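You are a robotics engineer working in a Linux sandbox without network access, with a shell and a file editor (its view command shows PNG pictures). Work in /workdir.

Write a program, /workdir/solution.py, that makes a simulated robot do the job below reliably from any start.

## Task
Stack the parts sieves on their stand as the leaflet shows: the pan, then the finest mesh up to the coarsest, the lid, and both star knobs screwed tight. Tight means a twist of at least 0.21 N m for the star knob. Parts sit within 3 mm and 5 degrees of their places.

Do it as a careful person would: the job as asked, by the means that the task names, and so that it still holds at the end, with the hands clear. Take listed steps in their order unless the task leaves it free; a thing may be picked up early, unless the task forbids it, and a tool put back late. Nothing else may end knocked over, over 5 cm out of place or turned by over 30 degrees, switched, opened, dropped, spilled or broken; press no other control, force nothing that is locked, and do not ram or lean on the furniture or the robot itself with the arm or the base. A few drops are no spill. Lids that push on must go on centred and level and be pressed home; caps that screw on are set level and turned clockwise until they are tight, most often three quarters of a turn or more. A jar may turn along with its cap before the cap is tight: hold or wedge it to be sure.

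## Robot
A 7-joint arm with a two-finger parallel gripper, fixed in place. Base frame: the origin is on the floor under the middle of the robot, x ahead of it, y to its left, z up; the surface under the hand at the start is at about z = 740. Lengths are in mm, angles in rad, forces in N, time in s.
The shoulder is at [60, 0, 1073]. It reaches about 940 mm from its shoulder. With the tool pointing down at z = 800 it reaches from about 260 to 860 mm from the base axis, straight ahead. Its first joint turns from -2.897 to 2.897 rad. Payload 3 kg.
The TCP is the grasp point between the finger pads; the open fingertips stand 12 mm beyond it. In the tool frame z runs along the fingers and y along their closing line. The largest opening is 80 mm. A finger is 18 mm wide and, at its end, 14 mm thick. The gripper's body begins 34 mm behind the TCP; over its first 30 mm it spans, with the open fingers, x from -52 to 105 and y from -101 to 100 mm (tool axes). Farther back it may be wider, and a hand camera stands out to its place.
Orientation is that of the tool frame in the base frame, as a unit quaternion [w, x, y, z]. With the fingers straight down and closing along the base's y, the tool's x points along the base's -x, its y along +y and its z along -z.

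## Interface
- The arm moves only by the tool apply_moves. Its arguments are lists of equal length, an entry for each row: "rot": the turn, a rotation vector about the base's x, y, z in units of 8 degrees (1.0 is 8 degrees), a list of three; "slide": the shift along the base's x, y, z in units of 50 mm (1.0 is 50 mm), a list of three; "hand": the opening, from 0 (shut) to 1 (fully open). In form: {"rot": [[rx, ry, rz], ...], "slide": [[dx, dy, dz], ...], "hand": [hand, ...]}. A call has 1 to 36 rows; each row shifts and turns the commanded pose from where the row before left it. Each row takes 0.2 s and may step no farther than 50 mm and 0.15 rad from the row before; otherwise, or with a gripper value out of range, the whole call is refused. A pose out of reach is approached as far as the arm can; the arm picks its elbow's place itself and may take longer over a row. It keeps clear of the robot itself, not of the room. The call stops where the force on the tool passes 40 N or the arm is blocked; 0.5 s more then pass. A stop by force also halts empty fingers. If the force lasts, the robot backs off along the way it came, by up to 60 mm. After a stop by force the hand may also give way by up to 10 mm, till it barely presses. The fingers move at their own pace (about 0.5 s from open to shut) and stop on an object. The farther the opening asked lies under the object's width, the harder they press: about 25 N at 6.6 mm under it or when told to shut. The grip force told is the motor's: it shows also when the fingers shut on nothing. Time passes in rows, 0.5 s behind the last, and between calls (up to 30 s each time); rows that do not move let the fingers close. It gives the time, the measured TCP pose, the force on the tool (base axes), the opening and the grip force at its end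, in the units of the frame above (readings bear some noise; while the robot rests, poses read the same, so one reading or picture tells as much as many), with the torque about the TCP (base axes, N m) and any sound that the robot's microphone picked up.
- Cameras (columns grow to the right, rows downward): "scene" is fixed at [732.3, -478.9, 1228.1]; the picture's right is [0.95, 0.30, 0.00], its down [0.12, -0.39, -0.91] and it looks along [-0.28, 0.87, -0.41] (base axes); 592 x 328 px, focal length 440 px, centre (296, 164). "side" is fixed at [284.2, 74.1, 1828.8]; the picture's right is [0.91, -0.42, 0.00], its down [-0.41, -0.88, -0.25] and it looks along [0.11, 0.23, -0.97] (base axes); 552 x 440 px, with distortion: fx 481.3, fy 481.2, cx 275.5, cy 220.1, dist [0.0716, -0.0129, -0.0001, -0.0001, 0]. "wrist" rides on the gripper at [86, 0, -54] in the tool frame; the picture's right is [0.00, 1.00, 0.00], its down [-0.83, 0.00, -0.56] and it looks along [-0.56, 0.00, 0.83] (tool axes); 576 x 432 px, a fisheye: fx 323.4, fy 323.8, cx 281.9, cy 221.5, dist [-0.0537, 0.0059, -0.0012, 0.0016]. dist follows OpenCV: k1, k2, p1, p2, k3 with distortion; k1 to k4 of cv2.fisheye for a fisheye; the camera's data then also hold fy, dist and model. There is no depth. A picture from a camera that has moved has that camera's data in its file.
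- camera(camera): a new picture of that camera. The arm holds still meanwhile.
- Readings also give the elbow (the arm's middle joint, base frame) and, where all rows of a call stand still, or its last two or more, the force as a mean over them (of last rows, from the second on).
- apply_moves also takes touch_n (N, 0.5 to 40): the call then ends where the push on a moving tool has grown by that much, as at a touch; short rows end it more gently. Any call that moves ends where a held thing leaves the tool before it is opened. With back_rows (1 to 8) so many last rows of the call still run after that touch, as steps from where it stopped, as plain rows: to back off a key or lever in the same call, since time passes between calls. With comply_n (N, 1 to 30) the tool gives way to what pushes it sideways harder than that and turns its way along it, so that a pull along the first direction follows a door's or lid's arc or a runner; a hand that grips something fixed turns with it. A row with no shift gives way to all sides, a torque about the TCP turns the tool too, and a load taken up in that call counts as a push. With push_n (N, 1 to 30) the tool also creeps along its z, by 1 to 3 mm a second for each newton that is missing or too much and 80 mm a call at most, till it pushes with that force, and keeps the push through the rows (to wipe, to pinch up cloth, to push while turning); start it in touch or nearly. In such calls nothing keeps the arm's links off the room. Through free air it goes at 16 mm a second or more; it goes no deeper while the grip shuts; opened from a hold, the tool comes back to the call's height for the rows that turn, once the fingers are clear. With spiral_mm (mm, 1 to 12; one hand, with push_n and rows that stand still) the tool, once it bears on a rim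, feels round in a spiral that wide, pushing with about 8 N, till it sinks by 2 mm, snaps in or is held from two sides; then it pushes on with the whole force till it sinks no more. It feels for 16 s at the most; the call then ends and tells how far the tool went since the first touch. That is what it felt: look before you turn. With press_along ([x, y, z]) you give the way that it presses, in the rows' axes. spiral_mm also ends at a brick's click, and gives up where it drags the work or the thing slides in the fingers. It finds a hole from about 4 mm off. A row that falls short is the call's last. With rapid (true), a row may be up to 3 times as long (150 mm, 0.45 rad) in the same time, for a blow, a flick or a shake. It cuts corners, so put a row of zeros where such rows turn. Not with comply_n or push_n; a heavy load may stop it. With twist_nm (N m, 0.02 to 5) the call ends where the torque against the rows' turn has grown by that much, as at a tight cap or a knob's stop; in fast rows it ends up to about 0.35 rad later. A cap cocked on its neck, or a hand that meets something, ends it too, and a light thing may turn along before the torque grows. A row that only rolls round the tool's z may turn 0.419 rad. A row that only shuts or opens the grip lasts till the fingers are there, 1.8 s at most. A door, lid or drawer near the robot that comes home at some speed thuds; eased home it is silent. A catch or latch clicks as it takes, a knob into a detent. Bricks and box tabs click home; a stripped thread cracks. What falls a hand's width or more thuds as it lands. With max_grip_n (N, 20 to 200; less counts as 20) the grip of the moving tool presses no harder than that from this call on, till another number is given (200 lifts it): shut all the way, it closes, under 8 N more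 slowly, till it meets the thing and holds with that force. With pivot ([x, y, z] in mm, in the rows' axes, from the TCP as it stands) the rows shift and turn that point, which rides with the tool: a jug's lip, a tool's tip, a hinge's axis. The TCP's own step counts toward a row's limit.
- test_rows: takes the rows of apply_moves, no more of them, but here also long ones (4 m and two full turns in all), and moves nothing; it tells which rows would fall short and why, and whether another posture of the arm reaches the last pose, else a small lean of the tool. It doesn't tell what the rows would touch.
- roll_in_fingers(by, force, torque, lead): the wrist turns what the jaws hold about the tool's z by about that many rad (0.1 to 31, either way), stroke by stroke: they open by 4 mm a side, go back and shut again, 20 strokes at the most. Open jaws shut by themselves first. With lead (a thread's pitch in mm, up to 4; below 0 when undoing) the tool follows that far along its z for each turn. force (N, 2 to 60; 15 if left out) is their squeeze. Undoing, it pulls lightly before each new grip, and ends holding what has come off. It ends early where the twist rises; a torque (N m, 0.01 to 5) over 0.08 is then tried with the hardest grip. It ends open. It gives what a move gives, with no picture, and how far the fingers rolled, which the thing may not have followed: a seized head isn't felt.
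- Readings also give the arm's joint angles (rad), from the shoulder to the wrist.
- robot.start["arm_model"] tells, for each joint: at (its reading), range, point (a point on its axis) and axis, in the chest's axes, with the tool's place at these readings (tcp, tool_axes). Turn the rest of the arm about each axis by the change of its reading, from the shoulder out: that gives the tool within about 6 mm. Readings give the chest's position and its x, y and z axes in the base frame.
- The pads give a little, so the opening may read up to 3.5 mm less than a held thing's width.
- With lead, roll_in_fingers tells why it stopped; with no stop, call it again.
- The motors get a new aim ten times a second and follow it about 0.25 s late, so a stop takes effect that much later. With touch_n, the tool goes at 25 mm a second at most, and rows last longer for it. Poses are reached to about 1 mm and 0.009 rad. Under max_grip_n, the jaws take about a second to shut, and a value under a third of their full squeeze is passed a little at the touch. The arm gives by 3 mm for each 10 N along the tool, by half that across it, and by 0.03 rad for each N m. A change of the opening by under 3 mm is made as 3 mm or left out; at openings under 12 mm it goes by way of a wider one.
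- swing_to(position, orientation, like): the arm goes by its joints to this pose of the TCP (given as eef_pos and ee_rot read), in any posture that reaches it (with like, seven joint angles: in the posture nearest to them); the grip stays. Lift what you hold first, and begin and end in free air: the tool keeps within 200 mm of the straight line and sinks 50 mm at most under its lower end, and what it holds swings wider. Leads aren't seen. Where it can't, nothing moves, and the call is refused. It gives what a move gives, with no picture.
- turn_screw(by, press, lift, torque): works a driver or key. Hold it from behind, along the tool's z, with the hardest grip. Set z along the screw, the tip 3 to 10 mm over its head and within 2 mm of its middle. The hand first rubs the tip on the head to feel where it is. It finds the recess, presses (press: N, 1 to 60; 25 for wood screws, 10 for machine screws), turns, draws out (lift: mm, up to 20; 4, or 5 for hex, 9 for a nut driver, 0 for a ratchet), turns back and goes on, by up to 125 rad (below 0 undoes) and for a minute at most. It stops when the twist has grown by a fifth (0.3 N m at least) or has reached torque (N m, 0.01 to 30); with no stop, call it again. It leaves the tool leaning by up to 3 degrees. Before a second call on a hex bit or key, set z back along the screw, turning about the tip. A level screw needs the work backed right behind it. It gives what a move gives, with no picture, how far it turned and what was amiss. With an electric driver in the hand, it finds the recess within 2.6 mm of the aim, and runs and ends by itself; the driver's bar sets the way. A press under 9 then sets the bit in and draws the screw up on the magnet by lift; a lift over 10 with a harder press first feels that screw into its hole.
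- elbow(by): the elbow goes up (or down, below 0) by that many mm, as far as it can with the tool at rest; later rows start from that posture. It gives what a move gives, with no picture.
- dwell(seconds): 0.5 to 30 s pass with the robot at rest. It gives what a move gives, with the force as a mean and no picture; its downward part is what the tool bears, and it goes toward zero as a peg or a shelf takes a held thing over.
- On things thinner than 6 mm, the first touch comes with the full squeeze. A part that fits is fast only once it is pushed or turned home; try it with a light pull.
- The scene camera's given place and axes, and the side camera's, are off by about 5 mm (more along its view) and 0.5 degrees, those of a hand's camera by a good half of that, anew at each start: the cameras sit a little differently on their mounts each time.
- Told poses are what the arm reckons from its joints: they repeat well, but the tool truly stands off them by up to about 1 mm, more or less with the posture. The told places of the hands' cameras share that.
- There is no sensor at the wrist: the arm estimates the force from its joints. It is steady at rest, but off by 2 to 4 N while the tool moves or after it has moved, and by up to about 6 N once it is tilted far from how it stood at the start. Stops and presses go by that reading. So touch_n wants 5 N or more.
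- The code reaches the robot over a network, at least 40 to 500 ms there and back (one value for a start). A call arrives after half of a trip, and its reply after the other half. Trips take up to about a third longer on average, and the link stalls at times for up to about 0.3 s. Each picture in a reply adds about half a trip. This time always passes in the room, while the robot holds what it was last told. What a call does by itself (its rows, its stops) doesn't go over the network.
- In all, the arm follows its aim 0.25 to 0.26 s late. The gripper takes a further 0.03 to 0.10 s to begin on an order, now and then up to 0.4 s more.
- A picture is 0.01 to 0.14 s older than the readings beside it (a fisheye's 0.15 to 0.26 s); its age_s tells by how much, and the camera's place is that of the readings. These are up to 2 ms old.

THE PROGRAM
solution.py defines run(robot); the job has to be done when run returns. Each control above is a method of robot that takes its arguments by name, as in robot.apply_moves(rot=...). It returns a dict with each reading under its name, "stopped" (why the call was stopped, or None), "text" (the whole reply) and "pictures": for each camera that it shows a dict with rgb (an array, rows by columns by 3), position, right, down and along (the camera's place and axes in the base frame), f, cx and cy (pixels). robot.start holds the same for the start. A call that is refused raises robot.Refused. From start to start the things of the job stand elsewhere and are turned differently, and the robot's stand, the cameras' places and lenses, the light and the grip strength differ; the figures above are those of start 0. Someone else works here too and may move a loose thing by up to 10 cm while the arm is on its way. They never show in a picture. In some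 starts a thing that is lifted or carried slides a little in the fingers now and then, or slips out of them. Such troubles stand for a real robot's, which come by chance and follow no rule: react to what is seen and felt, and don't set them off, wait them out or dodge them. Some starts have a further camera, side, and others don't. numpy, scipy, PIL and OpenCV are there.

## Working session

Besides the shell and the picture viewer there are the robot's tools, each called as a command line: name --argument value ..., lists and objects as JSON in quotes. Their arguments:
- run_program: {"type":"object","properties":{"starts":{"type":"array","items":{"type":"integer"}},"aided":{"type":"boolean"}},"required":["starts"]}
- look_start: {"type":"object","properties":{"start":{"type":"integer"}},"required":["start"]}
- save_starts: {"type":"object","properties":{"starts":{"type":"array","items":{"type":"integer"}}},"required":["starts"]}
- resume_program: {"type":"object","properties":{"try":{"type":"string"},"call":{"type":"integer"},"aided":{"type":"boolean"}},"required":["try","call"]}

Start 0 reads:
clock: 0.0
eef_pos: [326.1, 389.8, 981.5]
ee_rot: [0.0, 0.0, 1.0, 0.0]
ft_force: [0.0, 0.0, 0.0]
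moment: [0.0, 0.0, 0.0]
finger_gap: 80.0
grasp_force: 0.0
joint angles: [0.969, -0.101, 0.003, 2.438, 0.0, 0.803, 0.972]
elbow: [88.0, 42.0, 1395.9]
chest position: [-0.0, -0.1, 1073.1]
chest axes: [[1.0, 0.0, 0.0], [0.0, 1.0, 0.0], [0.0, 0.0, 1.0]]
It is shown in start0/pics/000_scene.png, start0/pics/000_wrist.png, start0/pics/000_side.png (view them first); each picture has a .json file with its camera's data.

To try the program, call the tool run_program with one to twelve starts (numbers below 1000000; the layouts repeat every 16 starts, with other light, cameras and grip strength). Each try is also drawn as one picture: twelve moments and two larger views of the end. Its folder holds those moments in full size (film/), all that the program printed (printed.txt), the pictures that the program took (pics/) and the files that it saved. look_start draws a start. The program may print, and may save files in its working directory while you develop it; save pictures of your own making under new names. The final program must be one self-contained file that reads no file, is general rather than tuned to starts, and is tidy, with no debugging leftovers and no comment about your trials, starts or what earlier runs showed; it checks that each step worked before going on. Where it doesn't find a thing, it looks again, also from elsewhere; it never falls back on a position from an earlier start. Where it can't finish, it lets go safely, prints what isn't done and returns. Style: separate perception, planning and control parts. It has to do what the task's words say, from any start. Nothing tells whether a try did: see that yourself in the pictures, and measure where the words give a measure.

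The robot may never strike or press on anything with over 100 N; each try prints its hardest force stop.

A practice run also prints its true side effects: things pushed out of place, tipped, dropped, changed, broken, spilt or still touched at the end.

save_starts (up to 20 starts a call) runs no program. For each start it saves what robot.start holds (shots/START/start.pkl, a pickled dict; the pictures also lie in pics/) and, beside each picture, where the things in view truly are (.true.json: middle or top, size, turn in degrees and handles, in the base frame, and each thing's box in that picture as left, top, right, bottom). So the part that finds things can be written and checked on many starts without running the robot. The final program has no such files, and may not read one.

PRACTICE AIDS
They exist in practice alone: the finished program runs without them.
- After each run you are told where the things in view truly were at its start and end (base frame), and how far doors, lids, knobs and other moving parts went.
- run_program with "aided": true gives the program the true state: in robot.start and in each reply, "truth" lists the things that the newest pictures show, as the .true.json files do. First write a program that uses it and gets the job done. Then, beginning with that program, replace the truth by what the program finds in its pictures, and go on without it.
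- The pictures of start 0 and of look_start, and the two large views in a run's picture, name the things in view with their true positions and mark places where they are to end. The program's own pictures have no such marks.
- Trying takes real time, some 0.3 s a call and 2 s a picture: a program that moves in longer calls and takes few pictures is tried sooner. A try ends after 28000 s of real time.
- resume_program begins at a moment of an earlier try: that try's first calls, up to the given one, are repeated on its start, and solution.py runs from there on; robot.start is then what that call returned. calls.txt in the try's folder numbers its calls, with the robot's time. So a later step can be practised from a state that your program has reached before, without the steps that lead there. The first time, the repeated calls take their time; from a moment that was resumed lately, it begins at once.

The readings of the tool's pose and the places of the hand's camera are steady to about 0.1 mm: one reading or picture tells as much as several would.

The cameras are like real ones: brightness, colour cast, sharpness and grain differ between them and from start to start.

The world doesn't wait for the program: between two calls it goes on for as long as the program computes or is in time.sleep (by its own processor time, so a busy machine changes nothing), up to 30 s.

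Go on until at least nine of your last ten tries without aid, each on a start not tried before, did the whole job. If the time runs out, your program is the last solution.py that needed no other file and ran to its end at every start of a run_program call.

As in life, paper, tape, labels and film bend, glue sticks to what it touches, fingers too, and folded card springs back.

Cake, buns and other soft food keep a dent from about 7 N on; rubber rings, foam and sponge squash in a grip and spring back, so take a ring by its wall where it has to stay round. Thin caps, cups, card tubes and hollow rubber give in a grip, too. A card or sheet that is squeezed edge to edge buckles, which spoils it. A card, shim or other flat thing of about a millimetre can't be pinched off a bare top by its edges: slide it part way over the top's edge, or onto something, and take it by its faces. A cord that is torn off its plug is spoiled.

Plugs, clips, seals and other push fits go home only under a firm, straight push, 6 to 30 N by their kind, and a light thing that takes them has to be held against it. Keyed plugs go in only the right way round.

```bash
cd /workdir; ls -laR . | head -50; for f in start0/pics/*.json; do echo $f; cat $f; echo; done; nproc; free -g; python3 -c "import cv2, numpy, scipy, PIL; print(cv2.__version__, numpy.__version__, scipy.__version__, PIL.__version__)"
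```

```text
.:
total 16
drwxr-xr-x  4 agent agent 4096 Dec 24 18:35 .
drwxr-xr-x 22 root  root  4096 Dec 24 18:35 ..
drwxr-xr-x  2 agent agent 4096 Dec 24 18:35 pics
drwxr-xr-x  3 agent agent 4096 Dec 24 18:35 start0

./pics:
total 8
drwxr-xr-x 2 agent agent 4096 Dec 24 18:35 .
drwxr-xr-x 4 agent agent 4096 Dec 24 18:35 ..

./start0:
total 12
drwxr-xr-x 3 agent agent 4096 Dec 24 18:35 .
drwxr-xr-x 4 agent agent 4096 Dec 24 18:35 ..
drwxr-xr-x 2 agent agent 4096 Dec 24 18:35 pics

./start0/pics:
total 1004
drwxr-xr-x 2 agent agent   4096 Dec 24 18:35 .
drwxr-xr-x 3 agent agent   4096 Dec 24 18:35 ..
-rw-r--r-- 1 agent agent    193 Jan  1  1970 000_scene.json
-rw-r--r-- 1 agent agent 303483 Jan  1  1970 000_scene.png
-rw-r--r-- 1 agent agent    273 Jan  1  1970 000_side.json
-rw-r--r-- 1 agent agent 319680 Jan  1  1970 000_side.png
-rw-r--r-- 1 agent agent    272 Jan  1  1970 000_wrist.json
-rw-r--r-- 1 agent agent 376389 Jan  1  1970 000_wrist.png
start0/pics/000_scene.json
{"position": [732.3, -478.9, 1228.1], "right": [0.9533, 0.302, 0.0], "down": [0.1249, -0.3942, -0.9105], "along": [-0.275, 0.868, -0.4135], "f": 439.6, "cx": 296.0, "cy": 164.0, "age_s": 0.088}
start0/pics/000_side.json
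{"position": [284.2, 74.1, 1828.8], "right": [0.9057, -0.4239, 0.0], "down": [-0.4099, -0.8758, -0.2548], "along": [0.108, 0.2308, -0.967], "f": 481.3, "cx": 275.5, "cy": 220.1, "fy": 481.2, "dist": [0.0716, -0.0129, -0.0001, -0.0001, 0], "model": "radial", "age_s": 0.069}
start0/pics/000_wrist.json
{"position": [238.4, 390.2, 1035.7], "right": [-0.0002, 1.0, -0.0003], "down": [0.8268, 0.0003, 0.5625], "along": [0.5625, -0.0002, -0.8268], "f": 323.4, "cx": 281.9, "cy": 221.5, "fy": 323.8, "dist": [-0.0537, 0.0059, -0.0012, 0.0016], "model": "fisheye", "age_s": 0.189}
2
               total        used        free      shared  buff/cache   available
Mem:               3           0           3           0           0           3
Swap:              0           0           0
4.12.0 2.3.5 1.16.1 12.3.0
```

View /workdir/start0/pics/000_scene.png

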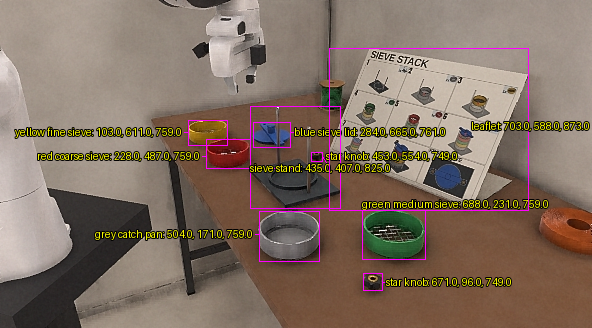

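View /workdir/start0/pics/000_wrist.png

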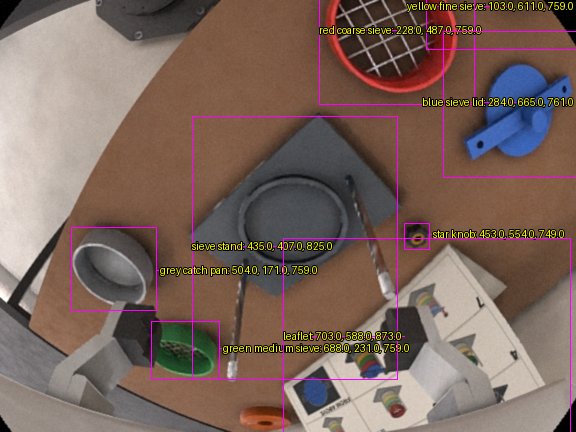

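View /workdir/start0/pics/000_side.png

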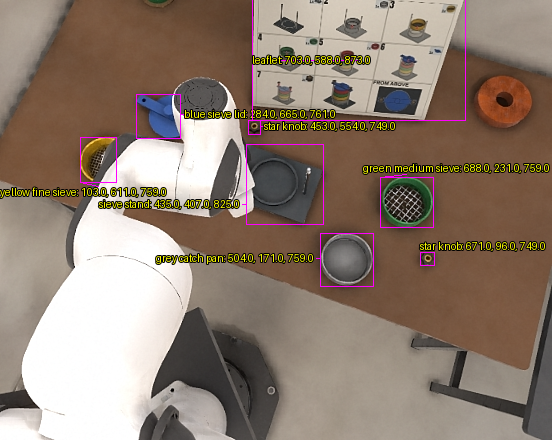

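save_starts --starts '[0,1,2,3,4,5,6,7,8,9,10,11,12,13,14,15]'

```text
shots/0: start.pkl, pics/000_scene.true.json, pics/000_wrist.true.json, pics/000_side.true.json
shots/1: start.pkl, pics/000_scene.true.json, pics/000_wrist.true.json, pics/000_side.true.json
shots/2: start.pkl, pics/000_scene.true.json, pics/000_wrist.true.json, pics/000_side.true.json
shots/3: start.pkl, pics/000_scene.true.json, pics/000_wrist.true.json, pics/000_side.true.json
shots/4: start.pkl, pics/000_scene.true.json, pics/000_wrist.true.json, pics/000_side.true.json
shots/5: start.pkl, pics/000_scene.true.json, pics/000_wrist.true.json, pics/000_side.true.json
shots/6: start.pkl, pics/000_scene.true.json, pics/000_wrist.true.json, pics/000_side.true.json
shots/7: start.pkl, pics/000_scene.true.json, pics/000_wrist.true.json, pics/000_side.true.json
shots/8: start.pkl, pics/000_scene.true.json, pics/000_wrist.true.json, pics/000_side.true.json
shots/9: start.pkl, pics/000_scene.true.json, pics/000_wrist.true.json, pics/000_side.true.json
shots/10: start.pkl, pics/000_scene.true.json, pics/000_wrist.true.json, pics/000_side.true.json
shots/11: start.pkl, pics/000_scene.true.json, pics/000_wrist.true.json, pics/000_side.true.json
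shots/12: start.pkl, pics/000_scene.true.json, pics/000_wrist.true.json, pics/000_side.true.json
shots/13: start.pkl, pics/000_scene.true.json, pics/000_wrist.true.json, pics/000_side.true.json
shots/14: start.pkl, pics/000_scene.true.json, pics/000_wrist.true.json, pics/000_side.true.json
shots/15: start.pkl, pics/000_scene.true.json, pics/000_wrist.true.json, pics/000_side.true.json
```

```bash
cd /workdir; ls -R shots/0; cat shots/0/pics/000_scene.true.json; echo; python3 -c "
import pickle, numpy as np
d=pickle.load(open('shots/0/start.pkl','rb'))
for k,v in d.items():
    if k=='pictures':
        for c,p in v.items():
            print(c,{kk:(vv.shape if kk=='rgb' else vv) for kk,vv in p.items()})
    else: print(k,':',v)
"
```

```text
shots/0:
pics
start.pkl

shots/0/pics:
000_scene.json
000_scene.png
000_scene.true.json
000_side.json
000_side.png
000_side.true.json
000_wrist.json
000_wrist.png
000_wrist.true.json
{"time_s": 0.0, "things": [{"name": "grey catch pan", "centre": [504.0, 171.0, 759.0], "size": [112.0, 112.0, 39.0], "yaw": -83.0, "tilt": 0, "foot_top_z": [740.0, 779.0], "box": [259, 211, 319, 261]}, {"name": "yellow fine sieve", "centre": [103.0, 611.0, 759.0], "size": [112.0, 112.0, 39.0], "yaw": -41.0, "tilt": 0, "foot_top_z": [740.0, 779.0], "box": [188, 120, 227, 145]}, {"name": "green medium sieve", "centre": [688.0, 231.0, 759.0], "size": [112.0, 112.0, 39.0], "yaw": 24.0, "tilt": 0, "foot_top_z": [740.0, 779.0], "box": [362, 210, 425, 259]}, {"name": "red coarse sieve", "centre": [228.0, 487.0, 759.0], "size": [112.0, 112.0, 39.0], "yaw": 122.0, "tilt": 0, "foot_top_z": [740.0, 779.0], "box": [206, 139, 250, 168]}, {"name": "blue sieve lid", "centre": [284.0, 665.0, 761.0], "size": [184.0, 112.0, 43.0], "yaw": -53.0, "tilt": 0, "foot_top_z":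 [740.0, 783.0], "box": [253, 122, 290, 147]}, {"name": "star knob", "centre": [453.0, 554.0, 749.0], "size": [29.0, 28.0, 18.0], "yaw": 59.0, "tilt": 0, "foot_top_z": [740.0, 758.0], "box": [311, 152, 322, 161]}, {"name": "star knob", "centre": [671.0, 96.0, 749.0], "size": [29.0, 28.0, 18.0], "yaw": 30.0, "tilt": 0, "foot_top_z": [740.0, 758.0], "box": [363, 273, 382, 290]}, {"name": "sieve stand", "centre": [435.0, 407.0, 825.0], "size": [200.0, 140.0, 170.0], "yaw": -45.0, "tilt": 0, "foot_top_z": [740.0, 909.0], "box": [250, 106, 340, 208]}, {"name": "leaflet", "centre": [703.0, 588.0, 873.0], "size": [420.0, 193.0, 265.0], "yaw": -30.0, "tilt": 0, "foot_top_z": [740.0, 1005.0], "box": [329, 48, 528, 210]}]}
stopped : None
text : clock: 0.0
eef_pos: [326.1, 389.8, 981.5]
ee_rot: [0.0, 0.0, 1.0, 0.0]
ft_force: [0.0, 0.0, 0.0]
moment: [0.0, 0.0, 0.0]
finger_gap: 80.0
grasp_force: 0.0
joint angles: [0.969, -0.101, 0.003, 2.438, 0.0, 0.803, 0.972]
elbow: [88.0, 42.0, 1395.9]
chest position: [-0.0, -0.1, 1073.1]
chest axes: [[1.0, 0.0, 0.0], [0.0, 1.0, 0.0], [0.0, 0.0, 1.0]]
clock : 0.0
eef_pos : [326.1, 389.8, 981.5]
ee_rot : [0.0, 0.0, 1.0, 0.0]
ft_force : [0.0, 0.0, 0.0]
moment : [0.0, 0.0, 0.0]
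finger_gap : 80.0
grasp_force : 0.0
joint angles : [0.969, -0.101, 0.003, 2.438, 0.0, 0.803, 0.972]
elbow : [88.0, 42.0, 1395.9]
chest position : [-0.0, -0.1, 1073.1]
chest axes : [[1.0, 0.0, 0.0], [0.0, 1.0, 0.0], [0.0, 0.0, 1.0]]
scene {'position': array([ 732.3, -478.9, 1228.1]), 'right': array([0.9533, 0.302 , 0.    ]), 'down': array([ 0.1249, -0.3942, -0.9105]), 'along': array([-0.275 ,  0.868 , -0.4135]), 'f': 439.6, 'cx': 296.0, 'cy': 164.0, 'age_s': 0.088, 'rgb': (328, 592, 3)}
wrist {'position': array([ 238.4,  390.2, 1035.7]), 'right': array([-2.e-04,  1.e+00, -3.e-04]), 'down': array([8.268e-01, 3.000e-04, 5.625e-01]), 'along': array([ 5.625e-01, -2.000e-04, -8.268e-01]), 'f': 323.4, 'cx': 281.9, 'cy': 221.5, 'fy': 323.8, 'dist': array([-0.0537,  0.0059, -0.0012,  0.0016]), 'model': 'fisheye', 'age_s': 0.189, 'rgb': (432, 576, 3)}
side {'position': array([ 284.2,   74.1, 1828.8]), 'right': array([ 0.9057, -0.4239,  0.    ]), 'down': array([-0.4099, -0.8758, -0.2548]), 'along': array([ 0.108 ,  0.2308, -0.967 ]), 'f': 481.3, 'cx': 275.5, 'cy': 220.1, 'fy': 481.2, 'dist': array([ 0.0716, -0.0129, -0.0001, -0.0001,  0.    ]), 'model': 'radial', 'age_s': 0.069, 'rgb': (440, 552, 3)}
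arm_model : {'at': [0.96848, -0.10036, 0.00401, 2.43875, 0.00052, 0.80372, 0.97215], 'range': [[-2.86234, 2.86234], [-1.72788, 1.72788], [-2.86234, 2.86234], [0.10472, 3.03687], [-2.86234, 2.86234], [-0.57596, 3.12414], [-3.64774, 2.07694]], 'point': [[60.0, 0.0, 0.0], [60.0, 0.0, 0.0], [42.1, -26.1, 314.4], [88.3, 41.7, 322.7], [276.3, 317.3, 115.4], [276.3, 317.3, 115.4], [325.9, 390.0, 8.4]], 'axis': [[0.0, 0.0, 1.0], [-0.824, 0.5666, 0.0], [-0.0568, -0.0826, 0.995], [-0.8262, 0.5634, -0.0004], [0.4056, 0.5944, -0.6944], [-0.826, 0.5637, 0.0], [-0.0002, -0.0004, -1.0]], 'slides': [False, False, False, False, False, False, False], 'tcp': [325.9, 389.9, -91.6], 'tool_axes': [[-1.0, 0.0001, 0.0002], [0.0001, 1.0, -0.0004], [-0.0002, -0.0004, -1.0]]}
```

```bash
cd /workdir; python3 -c "
import pickle, json, numpy as np, glob
for s in range(16):
    d=pickle.load(open(f'shots/{s}/start.pkl','rb'))
    print('=== ',s,d['eef_pos'],d['ee_rot'],d['joint angles'],d['chest position'], list(d['pictures']))
    for c,p in d['pictures'].items(): print('   ',c,p['position'],p['along'],p['f'],p['cx'],p['cy'],p['rgb'].shape)
    seen={}
    for f in glob.glob(f'shots/{s}/pics/*.true.json'):
        for t in json.load(open(f))['things']:
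            seen.setdefault((t['name'],tuple(t['centre'])),(t,[]))[1].append(f.split('_')[-1].split('.')[0])
    for (n,c),(t,cs) in sorted(seen.items()):
        print('  ',n,c,t['size'],t['yaw'],t['foot_top_z'],cs, 'r=%.0f'%np.hypot(c[0]-60,c[1]))
"
```

```text
===  0 [326.1, 389.8, 981.5] [0.0, 0.0, 1.0, 0.0] [0.969, -0.101, 0.003, 2.438, 0.0, 0.803, 0.972] [-0.0, -0.1, 1073.1] ['scene', 'wrist', 'side']
    scene [ 732.3 -478.9 1228.1] [-0.275   0.868  -0.4135] 439.6 296.0 164.0 (328, 592, 3)
    wrist [ 238.4  390.2 1035.7] [ 5.625e-01 -2.000e-04 -8.268e-01] 323.4 281.9 221.5 (432, 576, 3)
    side [ 284.2   74.1 1828.8] [ 0.108   0.2308 -0.967 ] 481.3 275.5 220.1 (440, 552, 3)
   blue sieve lid (284.0, 665.0, 761.0) [184.0, 112.0, 43.0] -53.0 [740.0, 783.0] ['wrist', 'side', 'scene'] r=702
   green medium sieve (688.0, 231.0, 759.0) [112.0, 112.0, 39.0] 24.0 [740.0, 779.0] ['wrist', 'side', 'scene'] r=669
   grey catch pan (504.0, 171.0, 759.0) [112.0, 112.0, 39.0] -83.0 [740.0, 779.0] ['wrist', 'side', 'scene'] r=476
   leaflet (703.0, 588.0, 873.0) [420.0, 193.0, 265.0] -30.0 [740.0, 1005.0] ['wrist', 'side', 'scene'] r=871
   red coarse sieve (228.0, 487.0, 759.0) [112.0, 112.0, 39.0] 122.0 [740.0, 779.0] ['wrist', 'side', 'scene'] r=515
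   sieve stand (435.0, 407.0, 825.0) [200.0, 140.0, 170.0] -45.0 [740.0, 909.0] ['wrist', 'side', 'scene'] r=553
   star knob (453.0, 554.0, 749.0) [29.0, 28.0, 18.0] 59.0 [740.0, 758.0] ['wrist', 'side', 'scene'] r=679
   star knob (671.0, 96.0, 749.0) [29.0, 28.0, 18.0] 30.0 [740.0, 758.0] ['wrist', 'side', 'scene'] r=618
   yellow fine sieve (103.0, 611.0, 759.0) [112.0, 112.0, 39.0] -41.0 [740.0, 779.0] ['wrist', 'side', 'scene'] r=613
===  1 [386.0, 294.0, 1038.8] [0.0, 0.0, 1.0, 0.0] [0.73, -0.288, 0.003, 2.471, 0.002, 0.956, 0.733] [0.0, 0.1, 1073.1] ['scene', 'wrist', 'side']
    scene [ 819.1 -387.9 1084.1] [-0.4336  0.8656 -0.2505] 450.6 296.0 164.0 (328, 592, 3)
    wrist [ 299.4  295.1 1092.9] [ 0.5619 -0.0013 -0.8272] 323.4 281.9 221.5 (432, 576, 3)
    side [ -26.1  358.4 2166.8] [ 0.282  -0.0179 -0.9592] 570.4 275.5 220.1 (440, 552, 3)
   blue sieve lid (331.0, 660.0, 761.0) [184.0, 112.0, 43.0] -43.0 [740.0, 783.0] ['wrist', 'side', 'scene'] r=713
   green medium sieve (584.0, 139.0, 759.0) [112.0, 112.0, 39.0] -167.0 [740.0, 779.0] ['wrist', 'side', 'scene'] r=542
   grey catch pan (699.0, 252.0, 759.0) [112.0, 112.0, 39.0] 146.0 [740.0, 779.0] ['wrist', 'side', 'scene'] r=687
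   red coarse sieve (236.0, 489.0, 759.0) [112.0, 112.0, 39.0] 28.0 [740.0, 779.0] ['wrist', 'side', 'scene'] r=520
   sieve stand (435.0, 407.0, 825.0) [200.0, 140.0, 170.0] -45.0 [740.0, 909.0] ['wrist', 'side', 'scene'] r=553
   star knob (547.0, 443.0, 749.0) [29.0, 28.0, 18.0] 165.0 [740.0, 758.0] ['wrist', 'side', 'scene'] r=658
   star knob (616.0, 373.0, 749.0) [29.0, 28.0, 18.0] -15.0 [740.0, 758.0] ['wrist', 'side', 'scene'] r=670
   yellow fine sieve (81.0, 692.0, 759.0) [112.0, 112.0, 39.0] -40.0 [740.0, 779.0] ['wrist', 'side', 'scene'] r=692
===  2 [480.2, -70.1, 1016.7] [0.0, 0.0, 1.0, 0.0] [-0.086, -0.298, -0.079, 2.543, -0.03, 0.895, -0.143] [0.2, -0.1, 1072.9] ['scene', 'wrist', 'side']
    scene [ 667.1 -602.4 1209.5] [-0.1531  0.9119 -0.3808] 450.6 296.0 164.0 (328, 592, 3)
    wrist [ 392.4  -71.  1070.9] [ 5.629e-01  4.000e-04 -8.265e-01] 323.4 281.9 221.5 (432, 576, 3)
    side [ 196.7  441.4 1862.9] [ 0.2076 -0.1322 -0.9692] 341.0 275.5 220.1 (440, 552, 3)
   blue sieve lid (407.0, 620.0, 761.0) [184.0, 112.0, 43.0] -32.0 [740.0, 783.0] ['wrist', 'side', 'scene'] r=710
   green medium sieve (755.0, 22.0, 759.0) [112.0, 112.0, 39.0] -94.0 [740.0, 779.0] ['wrist', 'side', 'scene'] r=695
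   grey catch pan (586.0, 81.0, 759.0) [112.0, 112.0, 39.0] 138.0 [740.0, 779.0] ['wrist', 'side', 'scene'] r=532
   red coarse sieve (281.0, 436.0, 759.0) [112.0, 112.0, 39.0] 30.0 [740.0, 779.0] ['wrist', 'side', 'scene'] r=489
   star knob (419.0, 226.0, 749.0) [29.0, 28.0, 18.0] -59.0 [740.0, 758.0] ['wrist', 'side', 'scene'] r=424
   star knob (643.0, 177.0, 749.0) [29.0, 28.0, 18.0] 30.0 [740.0, 758.0] ['wrist', 'side', 'scene'] r=609
   yellow fine sieve (152.0, 616.0, 759.0) [112.0, 112.0, 39.0] 10.0 [740.0, 779.0] ['wrist', 'side', 'scene'] r=623
===  3 [376.0, 307.1, 1020.9] [0.0, 0.001, 1.0, 0.001] [0.759, -0.257, 0.012, 2.492, 0.005, 0.906, 0.77] [-0.2, 0.2, 1072.9] ['scene', 'wrist', 'side']
    scene [   11.8 -1094.4  1180.2] [ 0.4639  0.8506 -0.2477] 450.6 296.0 164.0 (328, 592, 3)
    wrist [ 288.8  305.8 1075.4] [ 0.5628 -0.0025 -0.8266] 323.4 281.9 221.5 (432, 576, 3)
    side [ 315.3  246.  1852.2] [ 0.1706 -0.1914 -0.9666] 409.1 275.5 220.1 (440, 552, 3)
   blue sieve lid (709.0, 294.0, 761.0) [184.0, 112.0, 43.0] -88.0 [740.0, 783.0] ['wrist', 'side', 'scene'] r=712
   green medium sieve (576.0, -346.0, 759.0) [112.0, 112.0, 39.0] -126.0 [740.0, 779.0] ['wrist', 'side', 'scene'] r=621
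   grey catch pan (557.0, -117.0, 759.0) [112.0, 112.0, 39.0] -97.0 [740.0, 779.0] ['wrist', 'side', 'scene'] r=511
   red coarse sieve (560.0, 304.0, 759.0) [112.0, 112.0, 39.0] 4.0 [740.0, 779.0] ['wrist', 'side', 'scene'] r=585
   sieve stand (645.0, 80.0, 825.0) [200.0, 140.0, 170.0] -90.0 [740.0, 909.0] ['wrist', 'side', 'scene'] r=590
   star knob (756.0, -143.0, 749.0) [29.0, 28.0, 18.0] -73.0 [740.0, 758.0] ['wrist', 'side', 'scene'] r=711
   star knob (793.0, 104.0, 749.0) [29.0, 28.0, 18.0] -61.0 [740.0, 758.0] ['wrist', 'side', 'scene'] r=740
   yellow fine sieve (553.0, 517.0, 759.0) [112.0, 112.0, 39.0] 10.0 [740.0, 779.0] ['wrist', 'side', 'scene'] r=714
===  4 [364.0, 394.9, 1025.1] [-0.001, 0.0, 1.0, 0.001] [0.911, -0.093, 0.003, 2.302, 0.003, 0.932, 0.913] [0.0, 0.0, 1073.1] ['scene', 'wrist', 'side']
    scene [ 807.2 -481.8 1223.3] [-0.317   0.8609 -0.3979] 450.6 296.0 164.0 (328, 592, 3)
    wrist [ 276.9  396.5 1079.8] [ 0.5606  0.0015 -0.8281] 323.4 281.9 221.5 (432, 576, 3)
    side [ 504.8  362.3 1893.9] [-0.0489 -0.024  -0.9985] 470.7 275.5 220.1 (440, 552, 3)
   blue sieve lid (355.0, 710.0, 761.0) [184.0, 112.0, 43.0] -108.0 [740.0, 783.0] ['wrist', 'side', 'scene'] r=769
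   green medium sieve (795.0, 147.0, 759.0) [112.0, 112.0, 39.0] 139.0 [740.0, 779.0] ['wrist', 'side', 'scene'] r=750
   grey catch pan (537.0, 157.0, 759.0) [112.0, 112.0, 39.0] -75.0 [740.0, 779.0] ['wrist', 'side', 'scene'] r=502
   leaflet (678.0, 569.0, 873.0) [420.0, 193.0, 265.0] -45.0 [740.0, 1005.0] ['wrist', 'side', 'scene'] r=840
   red coarse sieve (216.0, 490.0, 759.0) [112.0, 112.0, 39.0] -32.0 [740.0, 779.0] ['wrist', 'side', 'scene'] r=514
   sieve stand (470.0, 371.0, 825.0) [200.0, 140.0, 170.0] -45.0 [740.0, 909.0] ['wrist', 'side', 'scene'] r=553
   star knob (612.0, 296.0, 749.0) [29.0, 28.0, 18.0] -96.0 [740.0, 758.0] ['wrist', 'side', 'scene'] r=626
   star knob (698.0, 308.0, 749.0) [29.0, 28.0, 18.0] 159.0 [740.0, 758.0] ['wrist', 'side', 'scene'] r=708
   yellow fine sieve (86.0, 590.0, 759.0) [112.0, 112.0, 39.0] 161.0 [740.0, 779.0] ['wrist', 'side', 'scene'] r=591
===  5 [499.2, -110.2, 1062.8] [-0.002, 0.0, 1.0, 0.0] [0.019, -0.279, -0.251, 2.389, -0.082, 1.03, -0.182] [0.1, -0.2, 1073.2] ['scene', 'wrist', 'side']
    scene [ 843.1 -618.  1308.6] [-0.2519  0.8446 -0.4724] 441.5 296.0 164.0 (328, 592, 3)
    wrist [ 413.  -111.3 1117.4] [ 5.587e-01 -5.000e-04 -8.294e-01] 323.4 281.9 221.5 (432, 576, 3)
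    side [ 196.4  173.  1903.7] [ 0.2876  0.064  -0.9556] 490.0 275.5 220.1 (440, 552, 3)
   blue sieve lid (411.0, 583.0, 761.0) [184.0, 112.0, 43.0] -45.0 [740.0, 783.0] ['wrist', 'side', 'scene'] r=681
   green medium sieve (705.0, -40.0, 759.0) [112.0, 112.0, 39.0] 106.0 [740.0, 779.0] ['wrist', 'side', 'scene'] r=646
   grey catch pan (866.0, 70.0, 759.0) [112.0, 112.0, 39.0] 79.0 [740.0, 779.0] ['wrist', 'side', 'scene'] r=809
   red coarse sieve (366.0, 262.0, 759.0) [112.0, 112.0, 39.0] -50.0 [740.0, 779.0] ['wrist', 'side', 'scene'] r=403
   star knob (532.0, 124.0, 749.0) [29.0, 28.0, 18.0] 169.0 [740.0, 758.0] ['wrist', 'side', 'scene'] r=488
   star knob (679.0, 178.0, 749.0) [29.0, 28.0, 18.0] 8.0 [740.0, 758.0] ['wrist', 'side', 'scene'] r=644
   yellow fine sieve (163.0, 545.0, 759.0) [112.0, 112.0, 39.0] -53.0 [740.0, 779.0] ['wrist', 'side', 'scene'] r=555
===  6 [400.7, 286.1, 1015.8] [-0.001, 0.0, 1.0, 0.0] [0.695, -0.236, 0.003, 2.485, 0.002, 0.894, 0.698] [-0.0, -0.1, 1073.0] ['scene', 'wrist', 'side']
    scene [  845.2 -1009.2  1186.4] [-0.1759  0.959  -0.2222] 450.6 296.0 164.0 (328, 592, 3)
    wrist [ 315.5  285.  1070.1] [ 5.602e-01 -1.000e-04 -8.284e-01] 323.4 281.9 221.5 (432, 576, 3)
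    side [ 165.2  301.2 1919. ] [ 0.2661 -0.0247 -0.9636] 380.3 275.5 220.1 (440, 552, 3)
   blue sieve lid (417.0, 607.0, 761.0) [184.0, 112.0, 43.0] -42.0 [740.0, 783.0] ['wrist', 'side', 'scene'] r=704
   green medium sieve (869.0, 108.0, 759.0) [112.0, 112.0, 39.0] -3.0 [740.0, 779.0] ['wrist', 'side', 'scene'] r=816
   grey catch pan (664.0, 242.0, 759.0) [112.0, 112.0, 39.0] -140.0 [740.0, 779.0] ['wrist', 'side', 'scene'] r=651
   red coarse sieve (221.0, 429.0, 759.0) [112.0, 112.0, 39.0] -21.0 [740.0, 779.0] ['wrist', 'side', 'scene'] r=458
   sieve stand (505.0, 336.0, 825.0) [200.0, 140.0, 170.0] -45.0 [740.0, 909.0] ['wrist', 'side', 'scene'] r=558
   star knob (555.0, 103.0, 749.0) [29.0, 28.0, 18.0] -138.0 [740.0, 758.0] ['wrist', 'side', 'scene'] r=506
   star knob (734.0, 333.0, 749.0) [29.0, 28.0, 18.0] -51.0 [740.0, 758.0] ['wrist', 'side', 'scene'] r=752
   yellow fine sieve (128.0, 585.0, 759.0) [112.0, 112.0, 39.0] 158.0 [740.0, 779.0] ['wrist', 'side', 'scene'] r=589
===  7 [428.6, -101.1, 1006.7] [0.0, 0.001, 1.0, -0.001] [-0.204, -0.424, -0.065, 2.686, -0.035, 0.878, -0.239] [-0.1, 0.0, 1073.0] ['scene', 'wrist', 'side']
    scene [  186.8 -1187.2  1322.6] [ 0.3467  0.8655 -0.3615] 450.6 296.0 164.0 (328, 592, 3)
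    wrist [ 341.5 -101.6 1060.7] [ 0.563  -0.0018 -0.8265] 323.4 281.9 221.5 (432, 576, 3)
    side [ 410.7 -147.8 1876.7] [ 0.1358  0.0832 -0.9872] 433.6 275.5 220.1 (440, 552, 3)
   blue sieve lid (773.0, 198.0, 761.0) [184.0, 112.0, 43.0] -94.0 [740.0, 783.0] ['wrist', 'side', 'scene'] r=740
   green medium sieve (713.0, -368.0, 759.0) [112.0, 112.0, 39.0] -57.0 [740.0, 779.0] ['wrist', 'side', 'scene'] r=750
   grey catch pan (535.0, -215.0, 759.0) [112.0, 112.0, 39.0] -82.0 [740.0, 779.0] ['wrist', 'side', 'scene'] r=521
   red coarse sieve (566.0, 198.0, 759.0) [112.0, 112.0, 39.0] 16.0 [740.0, 779.0] ['wrist', 'side', 'scene'] r=543
   sieve stand (645.0, -20.0, 825.0) [200.0, 140.0, 170.0] -90.0 [740.0, 909.0] ['wrist', 'side', 'scene'] r=585
   star knob (496.0, 16.0, 749.0) [29.0, 28.0, 18.0] 62.0 [740.0, 758.0] ['wrist', 'side', 'scene'] r=436
   star knob (594.0, -367.0, 749.0) [29.0, 28.0, 18.0] 8.0 [740.0, 758.0] ['wrist', 'side', 'scene'] r=648
   yellow fine sieve (542.0, 409.0, 759.0) [112.0, 112.0, 39.0] 44.0 [740.0, 779.0] ['wrist', 'side', 'scene'] r=632
===  8 [45.5, 472.0, 1000.9] [0.0, 0.0, 1.0, 0.0] [1.028, -0.157, 0.569, 2.416, 0.112, 0.862, 1.517] [-0.0, -0.0, 1072.9] ['scene', 'wrist', 'side']
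    scene [ 460.7 -520.  1283.3] [-0.0821  0.8858 -0.4568] 433.5 296.0 164.0 (328, 592, 3)
    wrist [ -41.9  471.  1055.2] [ 5.625e-01  6.000e-04 -8.269e-01] 323.4 281.9 221.5 (432, 576, 3)
    side [ -25.   315.  1897.3] [ 0.2281  0.0423 -0.9727] 420.9 275.5 220.1 (440, 552, 3)
   blue sieve lid (130.0, 794.0, 761.0) [184.0, 112.0, 43.0] 70.0 [740.0, 783.0] ['wrist', 'side', 'scene'] r=797
   green medium sieve (577.0, 85.0, 759.0) [112.0, 112.0, 39.0] 106.0 [740.0, 779.0] ['wrist', 'side', 'scene'] r=524
   grey catch pan (359.0, 232.0, 759.0) [112.0, 112.0, 39.0] 15.0 [740.0, 779.0] ['wrist', 'side', 'scene'] r=378
   red coarse sieve (31.0, 569.0, 759.0) [112.0, 112.0, 39.0] -57.0 [740.0, 779.0] ['wrist', 'side', 'scene'] r=570
   sieve stand (258.0, 442.0, 825.0) [200.0, 140.0, 170.0] -45.0 [740.0, 909.0] ['wrist', 'side', 'scene'] r=484
   star knob (413.0, 441.0, 749.0) [29.0, 28.0, 18.0] -147.0 [740.0, 758.0] ['wrist', 'side', 'scene'] r=565
   star knob (491.0, 370.0, 749.0) [29.0, 28.0, 18.0] 77.0 [740.0, 758.0] ['wrist', 'side', 'scene'] r=568
   yellow fine sieve (-106.0, 692.0, 759.0) [112.0, 112.0, 39.0] 178.0 [740.0, 779.0] ['wrist', 'side', 'scene'] r=712
===  9 [360.3, 373.8, 1072.8] [0.0, 0.0, 1.0, 0.0] [0.871, -0.202, 0.023, 2.293, 0.005, 1.051, 0.89] [-0.0, 0.0, 1073.0] ['scene', 'wrist', 'side']
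    scene [ 805.7 -849.8 1214.5] [-0.202   0.9419 -0.2684] 450.6 296.0 164.0 (328, 592, 3)
    wrist [ 275.4  373.4 1127. ] [ 5.619e-01  5.000e-04 -8.272e-01] 323.4 281.9 221.5 (432, 576, 3)
    side [ 147.4  268.3 2187.8] [ 0.2662  0.0991 -0.9588] 580.1 275.5 220.1 (440, 552, 3)
   blue sieve lid (396.0, 816.0, 761.0) [184.0, 112.0, 43.0] 148.0 [740.0, 783.0] ['wrist', 'side', 'scene'] r=882
   green medium sieve (779.0, 128.0, 759.0) [112.0, 112.0, 39.0] -65.0 [740.0, 779.0] ['wrist', 'side', 'scene'] r=730
   grey catch pan (625.0, 210.0, 759.0) [112.0, 112.0, 39.0] -52.0 [740.0, 779.0] ['wrist', 'side', 'scene'] r=603
   red coarse sieve (347.0, 510.0, 759.0) [112.0, 112.0, 39.0] 40.0 [740.0, 779.0] ['wrist', 'side', 'scene'] r=585
   sieve stand (541.0, 442.0, 825.0) [200.0, 140.0, 170.0] -45.0 [740.0, 909.0] ['wrist', 'side', 'scene'] r=653
   star knob (494.0, 276.0, 749.0) [29.0, 28.0, 18.0] 145.0 [740.0, 758.0] ['wrist', 'side', 'scene'] r=514
   star knob (741.0, 407.0, 749.0) [29.0, 28.0, 18.0] 155.0 [740.0, 758.0] ['wrist', 'side', 'scene'] r=793
   yellow fine sieve (201.0, 660.0, 759.0) [112.0, 112.0, 39.0] 156.0 [740.0, 779.0] ['wrist', 'side', 'scene'] r=675
===  10 [426.4, 36.1, 1075.4] [0.0, -0.001, 1.0, -0.001] [0.094, -0.564, 0.005, 2.609, 0.002, 1.098, 0.096] [-0.0, -0.1, 1073.1] ['scene', 'wrist', 'side']
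    scene [ 773.3 -999.9 1133.2] [-0.1918  0.9596 -0.2058] 450.6 296.0 164.0 (328, 592, 3)
    wrist [ 339.9   35.2 1129.8] [ 5.620e-01  7.000e-04 -8.272e-01] 323.4 281.9 221.5 (432, 576, 3)
    side [ 262.  -144.  2183.1] [ 0.1124  0.2611 -0.9588] 554.4 275.5 220.1 (440, 552, 3)
   blue sieve lid (424.0, 610.0, 761.0) [184.0, 112.0, 43.0] -165.0 [740.0, 783.0] ['wrist', 'side', 'scene'] r=710
   green medium sieve (775.0, 47.0, 759.0) [112.0, 112.0, 39.0] -49.0 [740.0, 779.0] ['wrist', 'side', 'scene'] r=717
   grey catch pan (551.0, 40.0, 759.0) [112.0, 112.0, 39.0] 36.0 [740.0, 779.0] ['wrist', 'side', 'scene'] r=493
   red coarse sieve (268.0, 340.0, 759.0) [112.0, 112.0, 39.0] 27.0 [740.0, 779.0] ['wrist', 'side', 'scene'] r=399
   sieve stand (470.0, 230.0, 825.0) [200.0, 140.0, 170.0] -45.0 [740.0, 909.0] ['wrist', 'side', 'scene'] r=470
   star knob (556.0, 304.0, 749.0) [29.0, 28.0, 18.0] -39.0 [740.0, 758.0] ['wrist', 'side', 'scene'] r=582
   star knob (642.0, -51.0, 749.0) [29.0, 28.0, 18.0] 179.0 [740.0, 758.0] ['wrist', 'side', 'scene'] r=584
   yellow fine sieve (119.0, 506.0, 759.0) [112.0, 112.0, 39.0] 11.0 [740.0, 779.0] ['wrist', 'side', 'scene'] r=509
===  11 [67.7, 465.1, 1083.9] [0.0, 0.001, 1.0, 0.0] [1.114, -0.281, 0.414, 2.318, 0.127, 1.086, 1.456] [0.1, 0.2, 1073.1] ['scene', 'wrist', 'side']
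    scene [ 464.9 -511.9 1221.3] [ 0.0059  0.9231 -0.3846] 450.6 296.0 164.0 (328, 592, 3)
    wrist [ -18.3  463.7 1138.3] [ 5.639e-01  1.000e-04 -8.259e-01] 323.4 281.9 221.5 (432, 576, 3)
    side [ 180.6  299.  1865.6] [ 0.2279  0.0485 -0.9725] 527.3 275.5 220.1 (440, 552, 3)
   blue sieve lid (288.0, 668.0, 761.0) [184.0, 112.0, 43.0] -52.0 [740.0, 783.0] ['wrist', 'side', 'scene'] r=706
   green medium sieve (681.0, 133.0, 759.0) [112.0, 112.0, 39.0] -178.0 [740.0, 779.0] ['wrist', 'side', 'scene'] r=635
   grey catch pan (517.0, 240.0, 759.0) [112.0, 112.0, 39.0] -38.0 [740.0, 779.0] ['wrist', 'side', 'scene'] r=516
   red coarse sieve (196.0, 530.0, 759.0) [112.0, 112.0, 39.0] 24.0 [740.0, 779.0] ['wrist', 'side', 'scene'] r=547
   star knob (568.0, 423.0, 749.0) [29.0, 28.0, 18.0] -148.0 [740.0, 758.0] ['wrist', 'side', 'scene'] r=661
   star knob (665.0, 294.0, 749.0) [29.0, 28.0, 18.0] -156.0 [740.0, 758.0] ['wrist', 'side', 'scene'] r=673
   yellow fine sieve (33.0, 660.0, 759.0) [112.0, 112.0, 39.0] 132.0 [740.0, 779.0] ['wrist', 'side', 'scene'] r=661
===  12 [474.8, 103.1, 1029.7] [0.0, 0.0, 1.0, 0.001] [0.229, -0.311, 0.014, 2.519, 0.007, 0.934, 0.237] [-0.0, -0.2, 1073.0] ['scene', 'wrist', 'side']
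    scene [ 178.1 -897.3 1107.9] [ 0.5014  0.8146 -0.2914] 443.5 296.0 164.0 (328, 592, 3)
    wrist [ 387.5  102.3 1084.1] [ 0.5628  0.0012 -0.8266] 323.4 281.9 221.5 (432, 576, 3)
    side [ 220.4 -144.7 2181.9] [ 0.2281  0.0607 -0.9717] 580.1 275.5 220.1 (440, 552, 3)
   blue sieve lid (743.0, 215.0, 761.0) [184.0, 112.0, 43.0] -90.0 [740.0, 783.0] ['wrist', 'side', 'scene'] r=716
   green medium sieve (549.0, -461.0, 759.0) [112.0, 112.0, 39.0] -164.0 [740.0, 779.0] ['wrist', 'side', 'scene'] r=672
   grey catch pan (653.0, -256.0, 759.0) [112.0, 112.0, 39.0] 0.0 [740.0, 779.0] ['wrist', 'side', 'scene'] r=646
   red coarse sieve (543.0, 105.0, 759.0) [112.0, 112.0, 39.0] -176.0 [740.0, 779.0] ['wrist', 'side', 'scene'] r=494
   sieve stand (645.0, -70.0, 825.0) [200.0, 140.0, 170.0] -90.0 [740.0, 909.0] ['wrist', 'side', 'scene'] r=589
   star knob (657.0, -346.0, 749.0) [29.0, 28.0, 18.0] 171.0 [740.0, 758.0] ['wrist', 'side', 'scene'] r=690
   star knob (768.0, -246.0, 749.0) [29.0, 28.0, 18.0] 127.0 [740.0, 758.0] ['wrist', 'side', 'scene'] r=750
   yellow fine sieve (600.0, 375.0, 759.0) [112.0, 112.0, 39.0] 19.0 [740.0, 779.0] ['wrist', 'side', 'scene'] r=657
===  13 [365.6, 423.6, 1049.4] [0.0, 0.0, 1.0, 0.0] [0.935, -0.051, 0.009, 2.189, 0.0, 1.005, 0.946] [-0.1, -0.1, 1073.0] ['scene', 'wrist', 'side']
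    scene [ 968.2 -824.3 1181.8] [-0.335   0.9096 -0.2457] 450.6 296.0 164.0 (328, 592, 3)
    wrist [ 278.8  425.  1104. ] [ 5.625e-01  6.000e-04 -8.267e-01] 323.4 281.9 221.5 (432, 576, 3)
    side [ 267.9  162.3 1850.4] [ 0.2073  0.1757 -0.9624] 448.0 275.5 220.1 (440, 552, 3)
   blue sieve lid (355.0, 703.0, 761.0) [184.0, 112.0, 43.0] -35.0 [740.0, 783.0] ['wrist', 'side', 'scene'] r=762
   green medium sieve (769.0, 111.0, 759.0) [112.0, 112.0, 39.0] -165.0 [740.0, 779.0] ['wrist', 'side', 'scene'] r=718
   grey catch pan (597.0, 191.0, 759.0) [112.0, 112.0, 39.0] -92.0 [740.0, 779.0] ['wrist', 'side', 'scene'] r=570
   leaflet (715.0, 552.0, 873.0) [420.0, 193.0, 265.0] -41.0 [740.0, 1005.0] ['wrist', 'side', 'scene'] r=857
   red coarse sieve (241.0, 494.0, 759.0) [112.0, 112.0, 39.0] 43.0 [740.0, 779.0] ['wrist', 'side', 'scene'] r=526
   sieve stand (435.0, 407.0, 825.0) [200.0, 140.0, 170.0] -45.0 [740.0, 909.0] ['wrist', 'side', 'scene'] r=553
   star knob (321.0, 298.0, 749.0) [29.0, 28.0, 18.0] -10.0 [740.0, 758.0] ['wrist', 'side', 'scene'] r=396
   star knob (670.0, 307.0, 749.0) [29.0, 28.0, 18.0] 106.0 [740.0, 758.0] ['wrist', 'side', 'scene'] r=683
   yellow fine sieve (124.0, 589.0, 759.0) [112.0, 112.0, 39.0] -12.0 [740.0, 779.0] ['wrist', 'side', 'scene'] r=592
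===  14 [48.7, 434.6, 1068.5] [0.0, 0.0, 1.0, 0.0] [1.11, -0.375, 0.457, 2.433, 0.187, 1.056, 1.447] [-0.2, -0.2, 1073.1] ['scene', 'wrist', 'side']
    scene [ 797.9 -376.2 1277. ] [-0.3818  0.7989 -0.4647] 432.2 296.0 164.0 (328, 592, 3)
    wrist [ -37.3  436.3 1122.8] [ 5.632e-01 -6.000e-04 -8.263e-01] 323.4 281.9 221.5 (432, 576, 3)
    side [  20.6  424.1 1885.7] [ 0.301  -0.0193 -0.9534] 399.5 275.5 220.1 (440, 552, 3)
   blue sieve lid (297.0, 731.0, 761.0) [184.0, 112.0, 43.0] -32.0 [740.0, 783.0] ['wrist', 'side', 'scene'] r=768
   green medium sieve (723.0, 195.0, 759.0) [112.0, 112.0, 39.0] 51.0 [740.0, 779.0] ['wrist', 'side', 'scene'] r=691
   grey catch pan (485.0, 238.0, 759.0) [112.0, 112.0, 39.0] 27.0 [740.0, 779.0] ['wrist', 'side', 'scene'] r=487
   red coarse sieve (143.0, 633.0, 759.0) [112.0, 112.0, 39.0] -87.0 [740.0, 779.0] ['wrist', 'side', 'scene'] r=638
   star knob (572.0, 398.0, 749.0) [29.0, 28.0, 18.0] -12.0 [740.0, 758.0] ['wrist', 'side', 'scene'] r=648
   star knob (667.0, 458.0, 749.0) [29.0, 28.0, 18.0] 41.0 [740.0, 758.0] ['wrist', 'side', 'scene'] r=760
   yellow fine sieve (53.0, 791.0, 759.0) [112.0, 112.0, 39.0] -11.0 [740.0, 779.0] ['wrist', 'side', 'scene'] r=791
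===  15 [551.4, -34.5, 1011.8] [0.0, 0.0, 1.0, 0.0] [0.288, -0.096, -0.356, 2.339, -0.044, 0.894, -0.038] [-0.0, 0.0, 1073.1] ['scene', 'wrist', 'side']
    scene [1219.6   54.7 1306.3] [-0.7963  0.2432 -0.5539] 352.0 296.0 164.0 (328, 592, 3)
    wrist [ 465.7  -35.9 1065.9] [ 5.626e-01 -7.000e-04 -8.268e-01] 323.4 281.9 221.5 (432, 576, 3)
    side [ 168.9  286.1 1892.6] [ 0.2662  0.1257 -0.9557] 436.2 275.5 220.1 (440, 552, 3)
   blue sieve lid (310.0, 670.0, 761.0) [184.0, 112.0, 43.0] -158.0 [740.0, 783.0] ['wrist', 'side', 'scene'] r=715
   green medium sieve (672.0, 112.0, 759.0) [112.0, 112.0, 39.0] 68.0 [740.0, 779.0] ['wrist', 'side', 'scene'] r=622
   grey catch pan (590.0, 321.0, 759.0) [112.0, 112.0, 39.0] 87.0 [740.0, 779.0] ['wrist', 'side', 'scene'] r=620
   red coarse sieve (165.0, 544.0, 759.0) [112.0, 112.0, 39.0] -30.0 [740.0, 779.0] ['wrist', 'side', 'scene'] r=554
   star knob (698.0, 367.0, 749.0) [29.0, 28.0, 18.0] 137.0 [740.0, 758.0] ['wrist', 'side', 'scene'] r=736
   star knob (825.0, 207.0, 749.0) [29.0, 28.0, 18.0] 12.0 [740.0, 758.0] ['wrist', 'side', 'scene'] r=793
   yellow fine sieve (54.0, 758.0, 759.0) [112.0, 112.0, 39.0] 40.0 [740.0, 779.0] ['wrist', 'side', 'scene'] r=758
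```

```bash
cd /workdir; mkdir -p tmp; python3 -c "
import cv2, numpy as np
for cam in ['scene','side','wrist']:
    ims=[cv2.imread(f'shots/{s}/pics/000_{cam}.png') for s in range(16)]
    print([i.shape for i in ims])
    H=max(i.shape[0] for i in ims);W=max(i.shape[1] for i in ims)
    ims=[cv2.copyMakeBorder(i,0,H-i.shape[0],0,W-i.shape[1],cv2.BORDER_CONSTANT) for i in ims]
    for k in range(2):
        sub=ims[k*8:k*8+8]+[np.zeros_like(ims[0])]
        m=np.vstack([np.hstack(sub[r*3:r*3+3]) for r in range(3)])
        cv2.imwrite(f'tmp/{cam}_{k}.png',m)
"
```

```text
[(328, 592, 3), (328, 592, 3), (328, 592, 3), (328, 592, 3), (328, 592, 3), (328, 592, 3), (328, 592, 3), (328, 592, 3), (328, 592, 3), (328, 592, 3), (328, 592, 3), (328, 592, 3), (328, 592, 3), (328, 592, 3), (328, 592, 3), (328, 592, 3)]
[(440, 552, 3), (440, 552, 3), (440, 552, 3), (440, 552, 3), (440, 552, 3), (440, 552, 3), (440, 552, 3), (440, 552, 3), (440, 552, 3), (440, 552, 3), (440, 552, 3), (440, 552, 3), (440, 552, 3), (440, 552, 3), (440, 552, 3), (440, 552, 3)]
[(432, 576, 3), (432, 576, 3), (432, 576, 3), (432, 576, 3), (432, 576, 3), (432, 576, 3), (432, 576, 3), (432, 576, 3), (432, 576, 3), (432, 576, 3), (432, 576, 3), (432, 576, 3), (432, 576, 3), (432, 576, 3), (432, 576, 3), (432, 576, 3)]
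```

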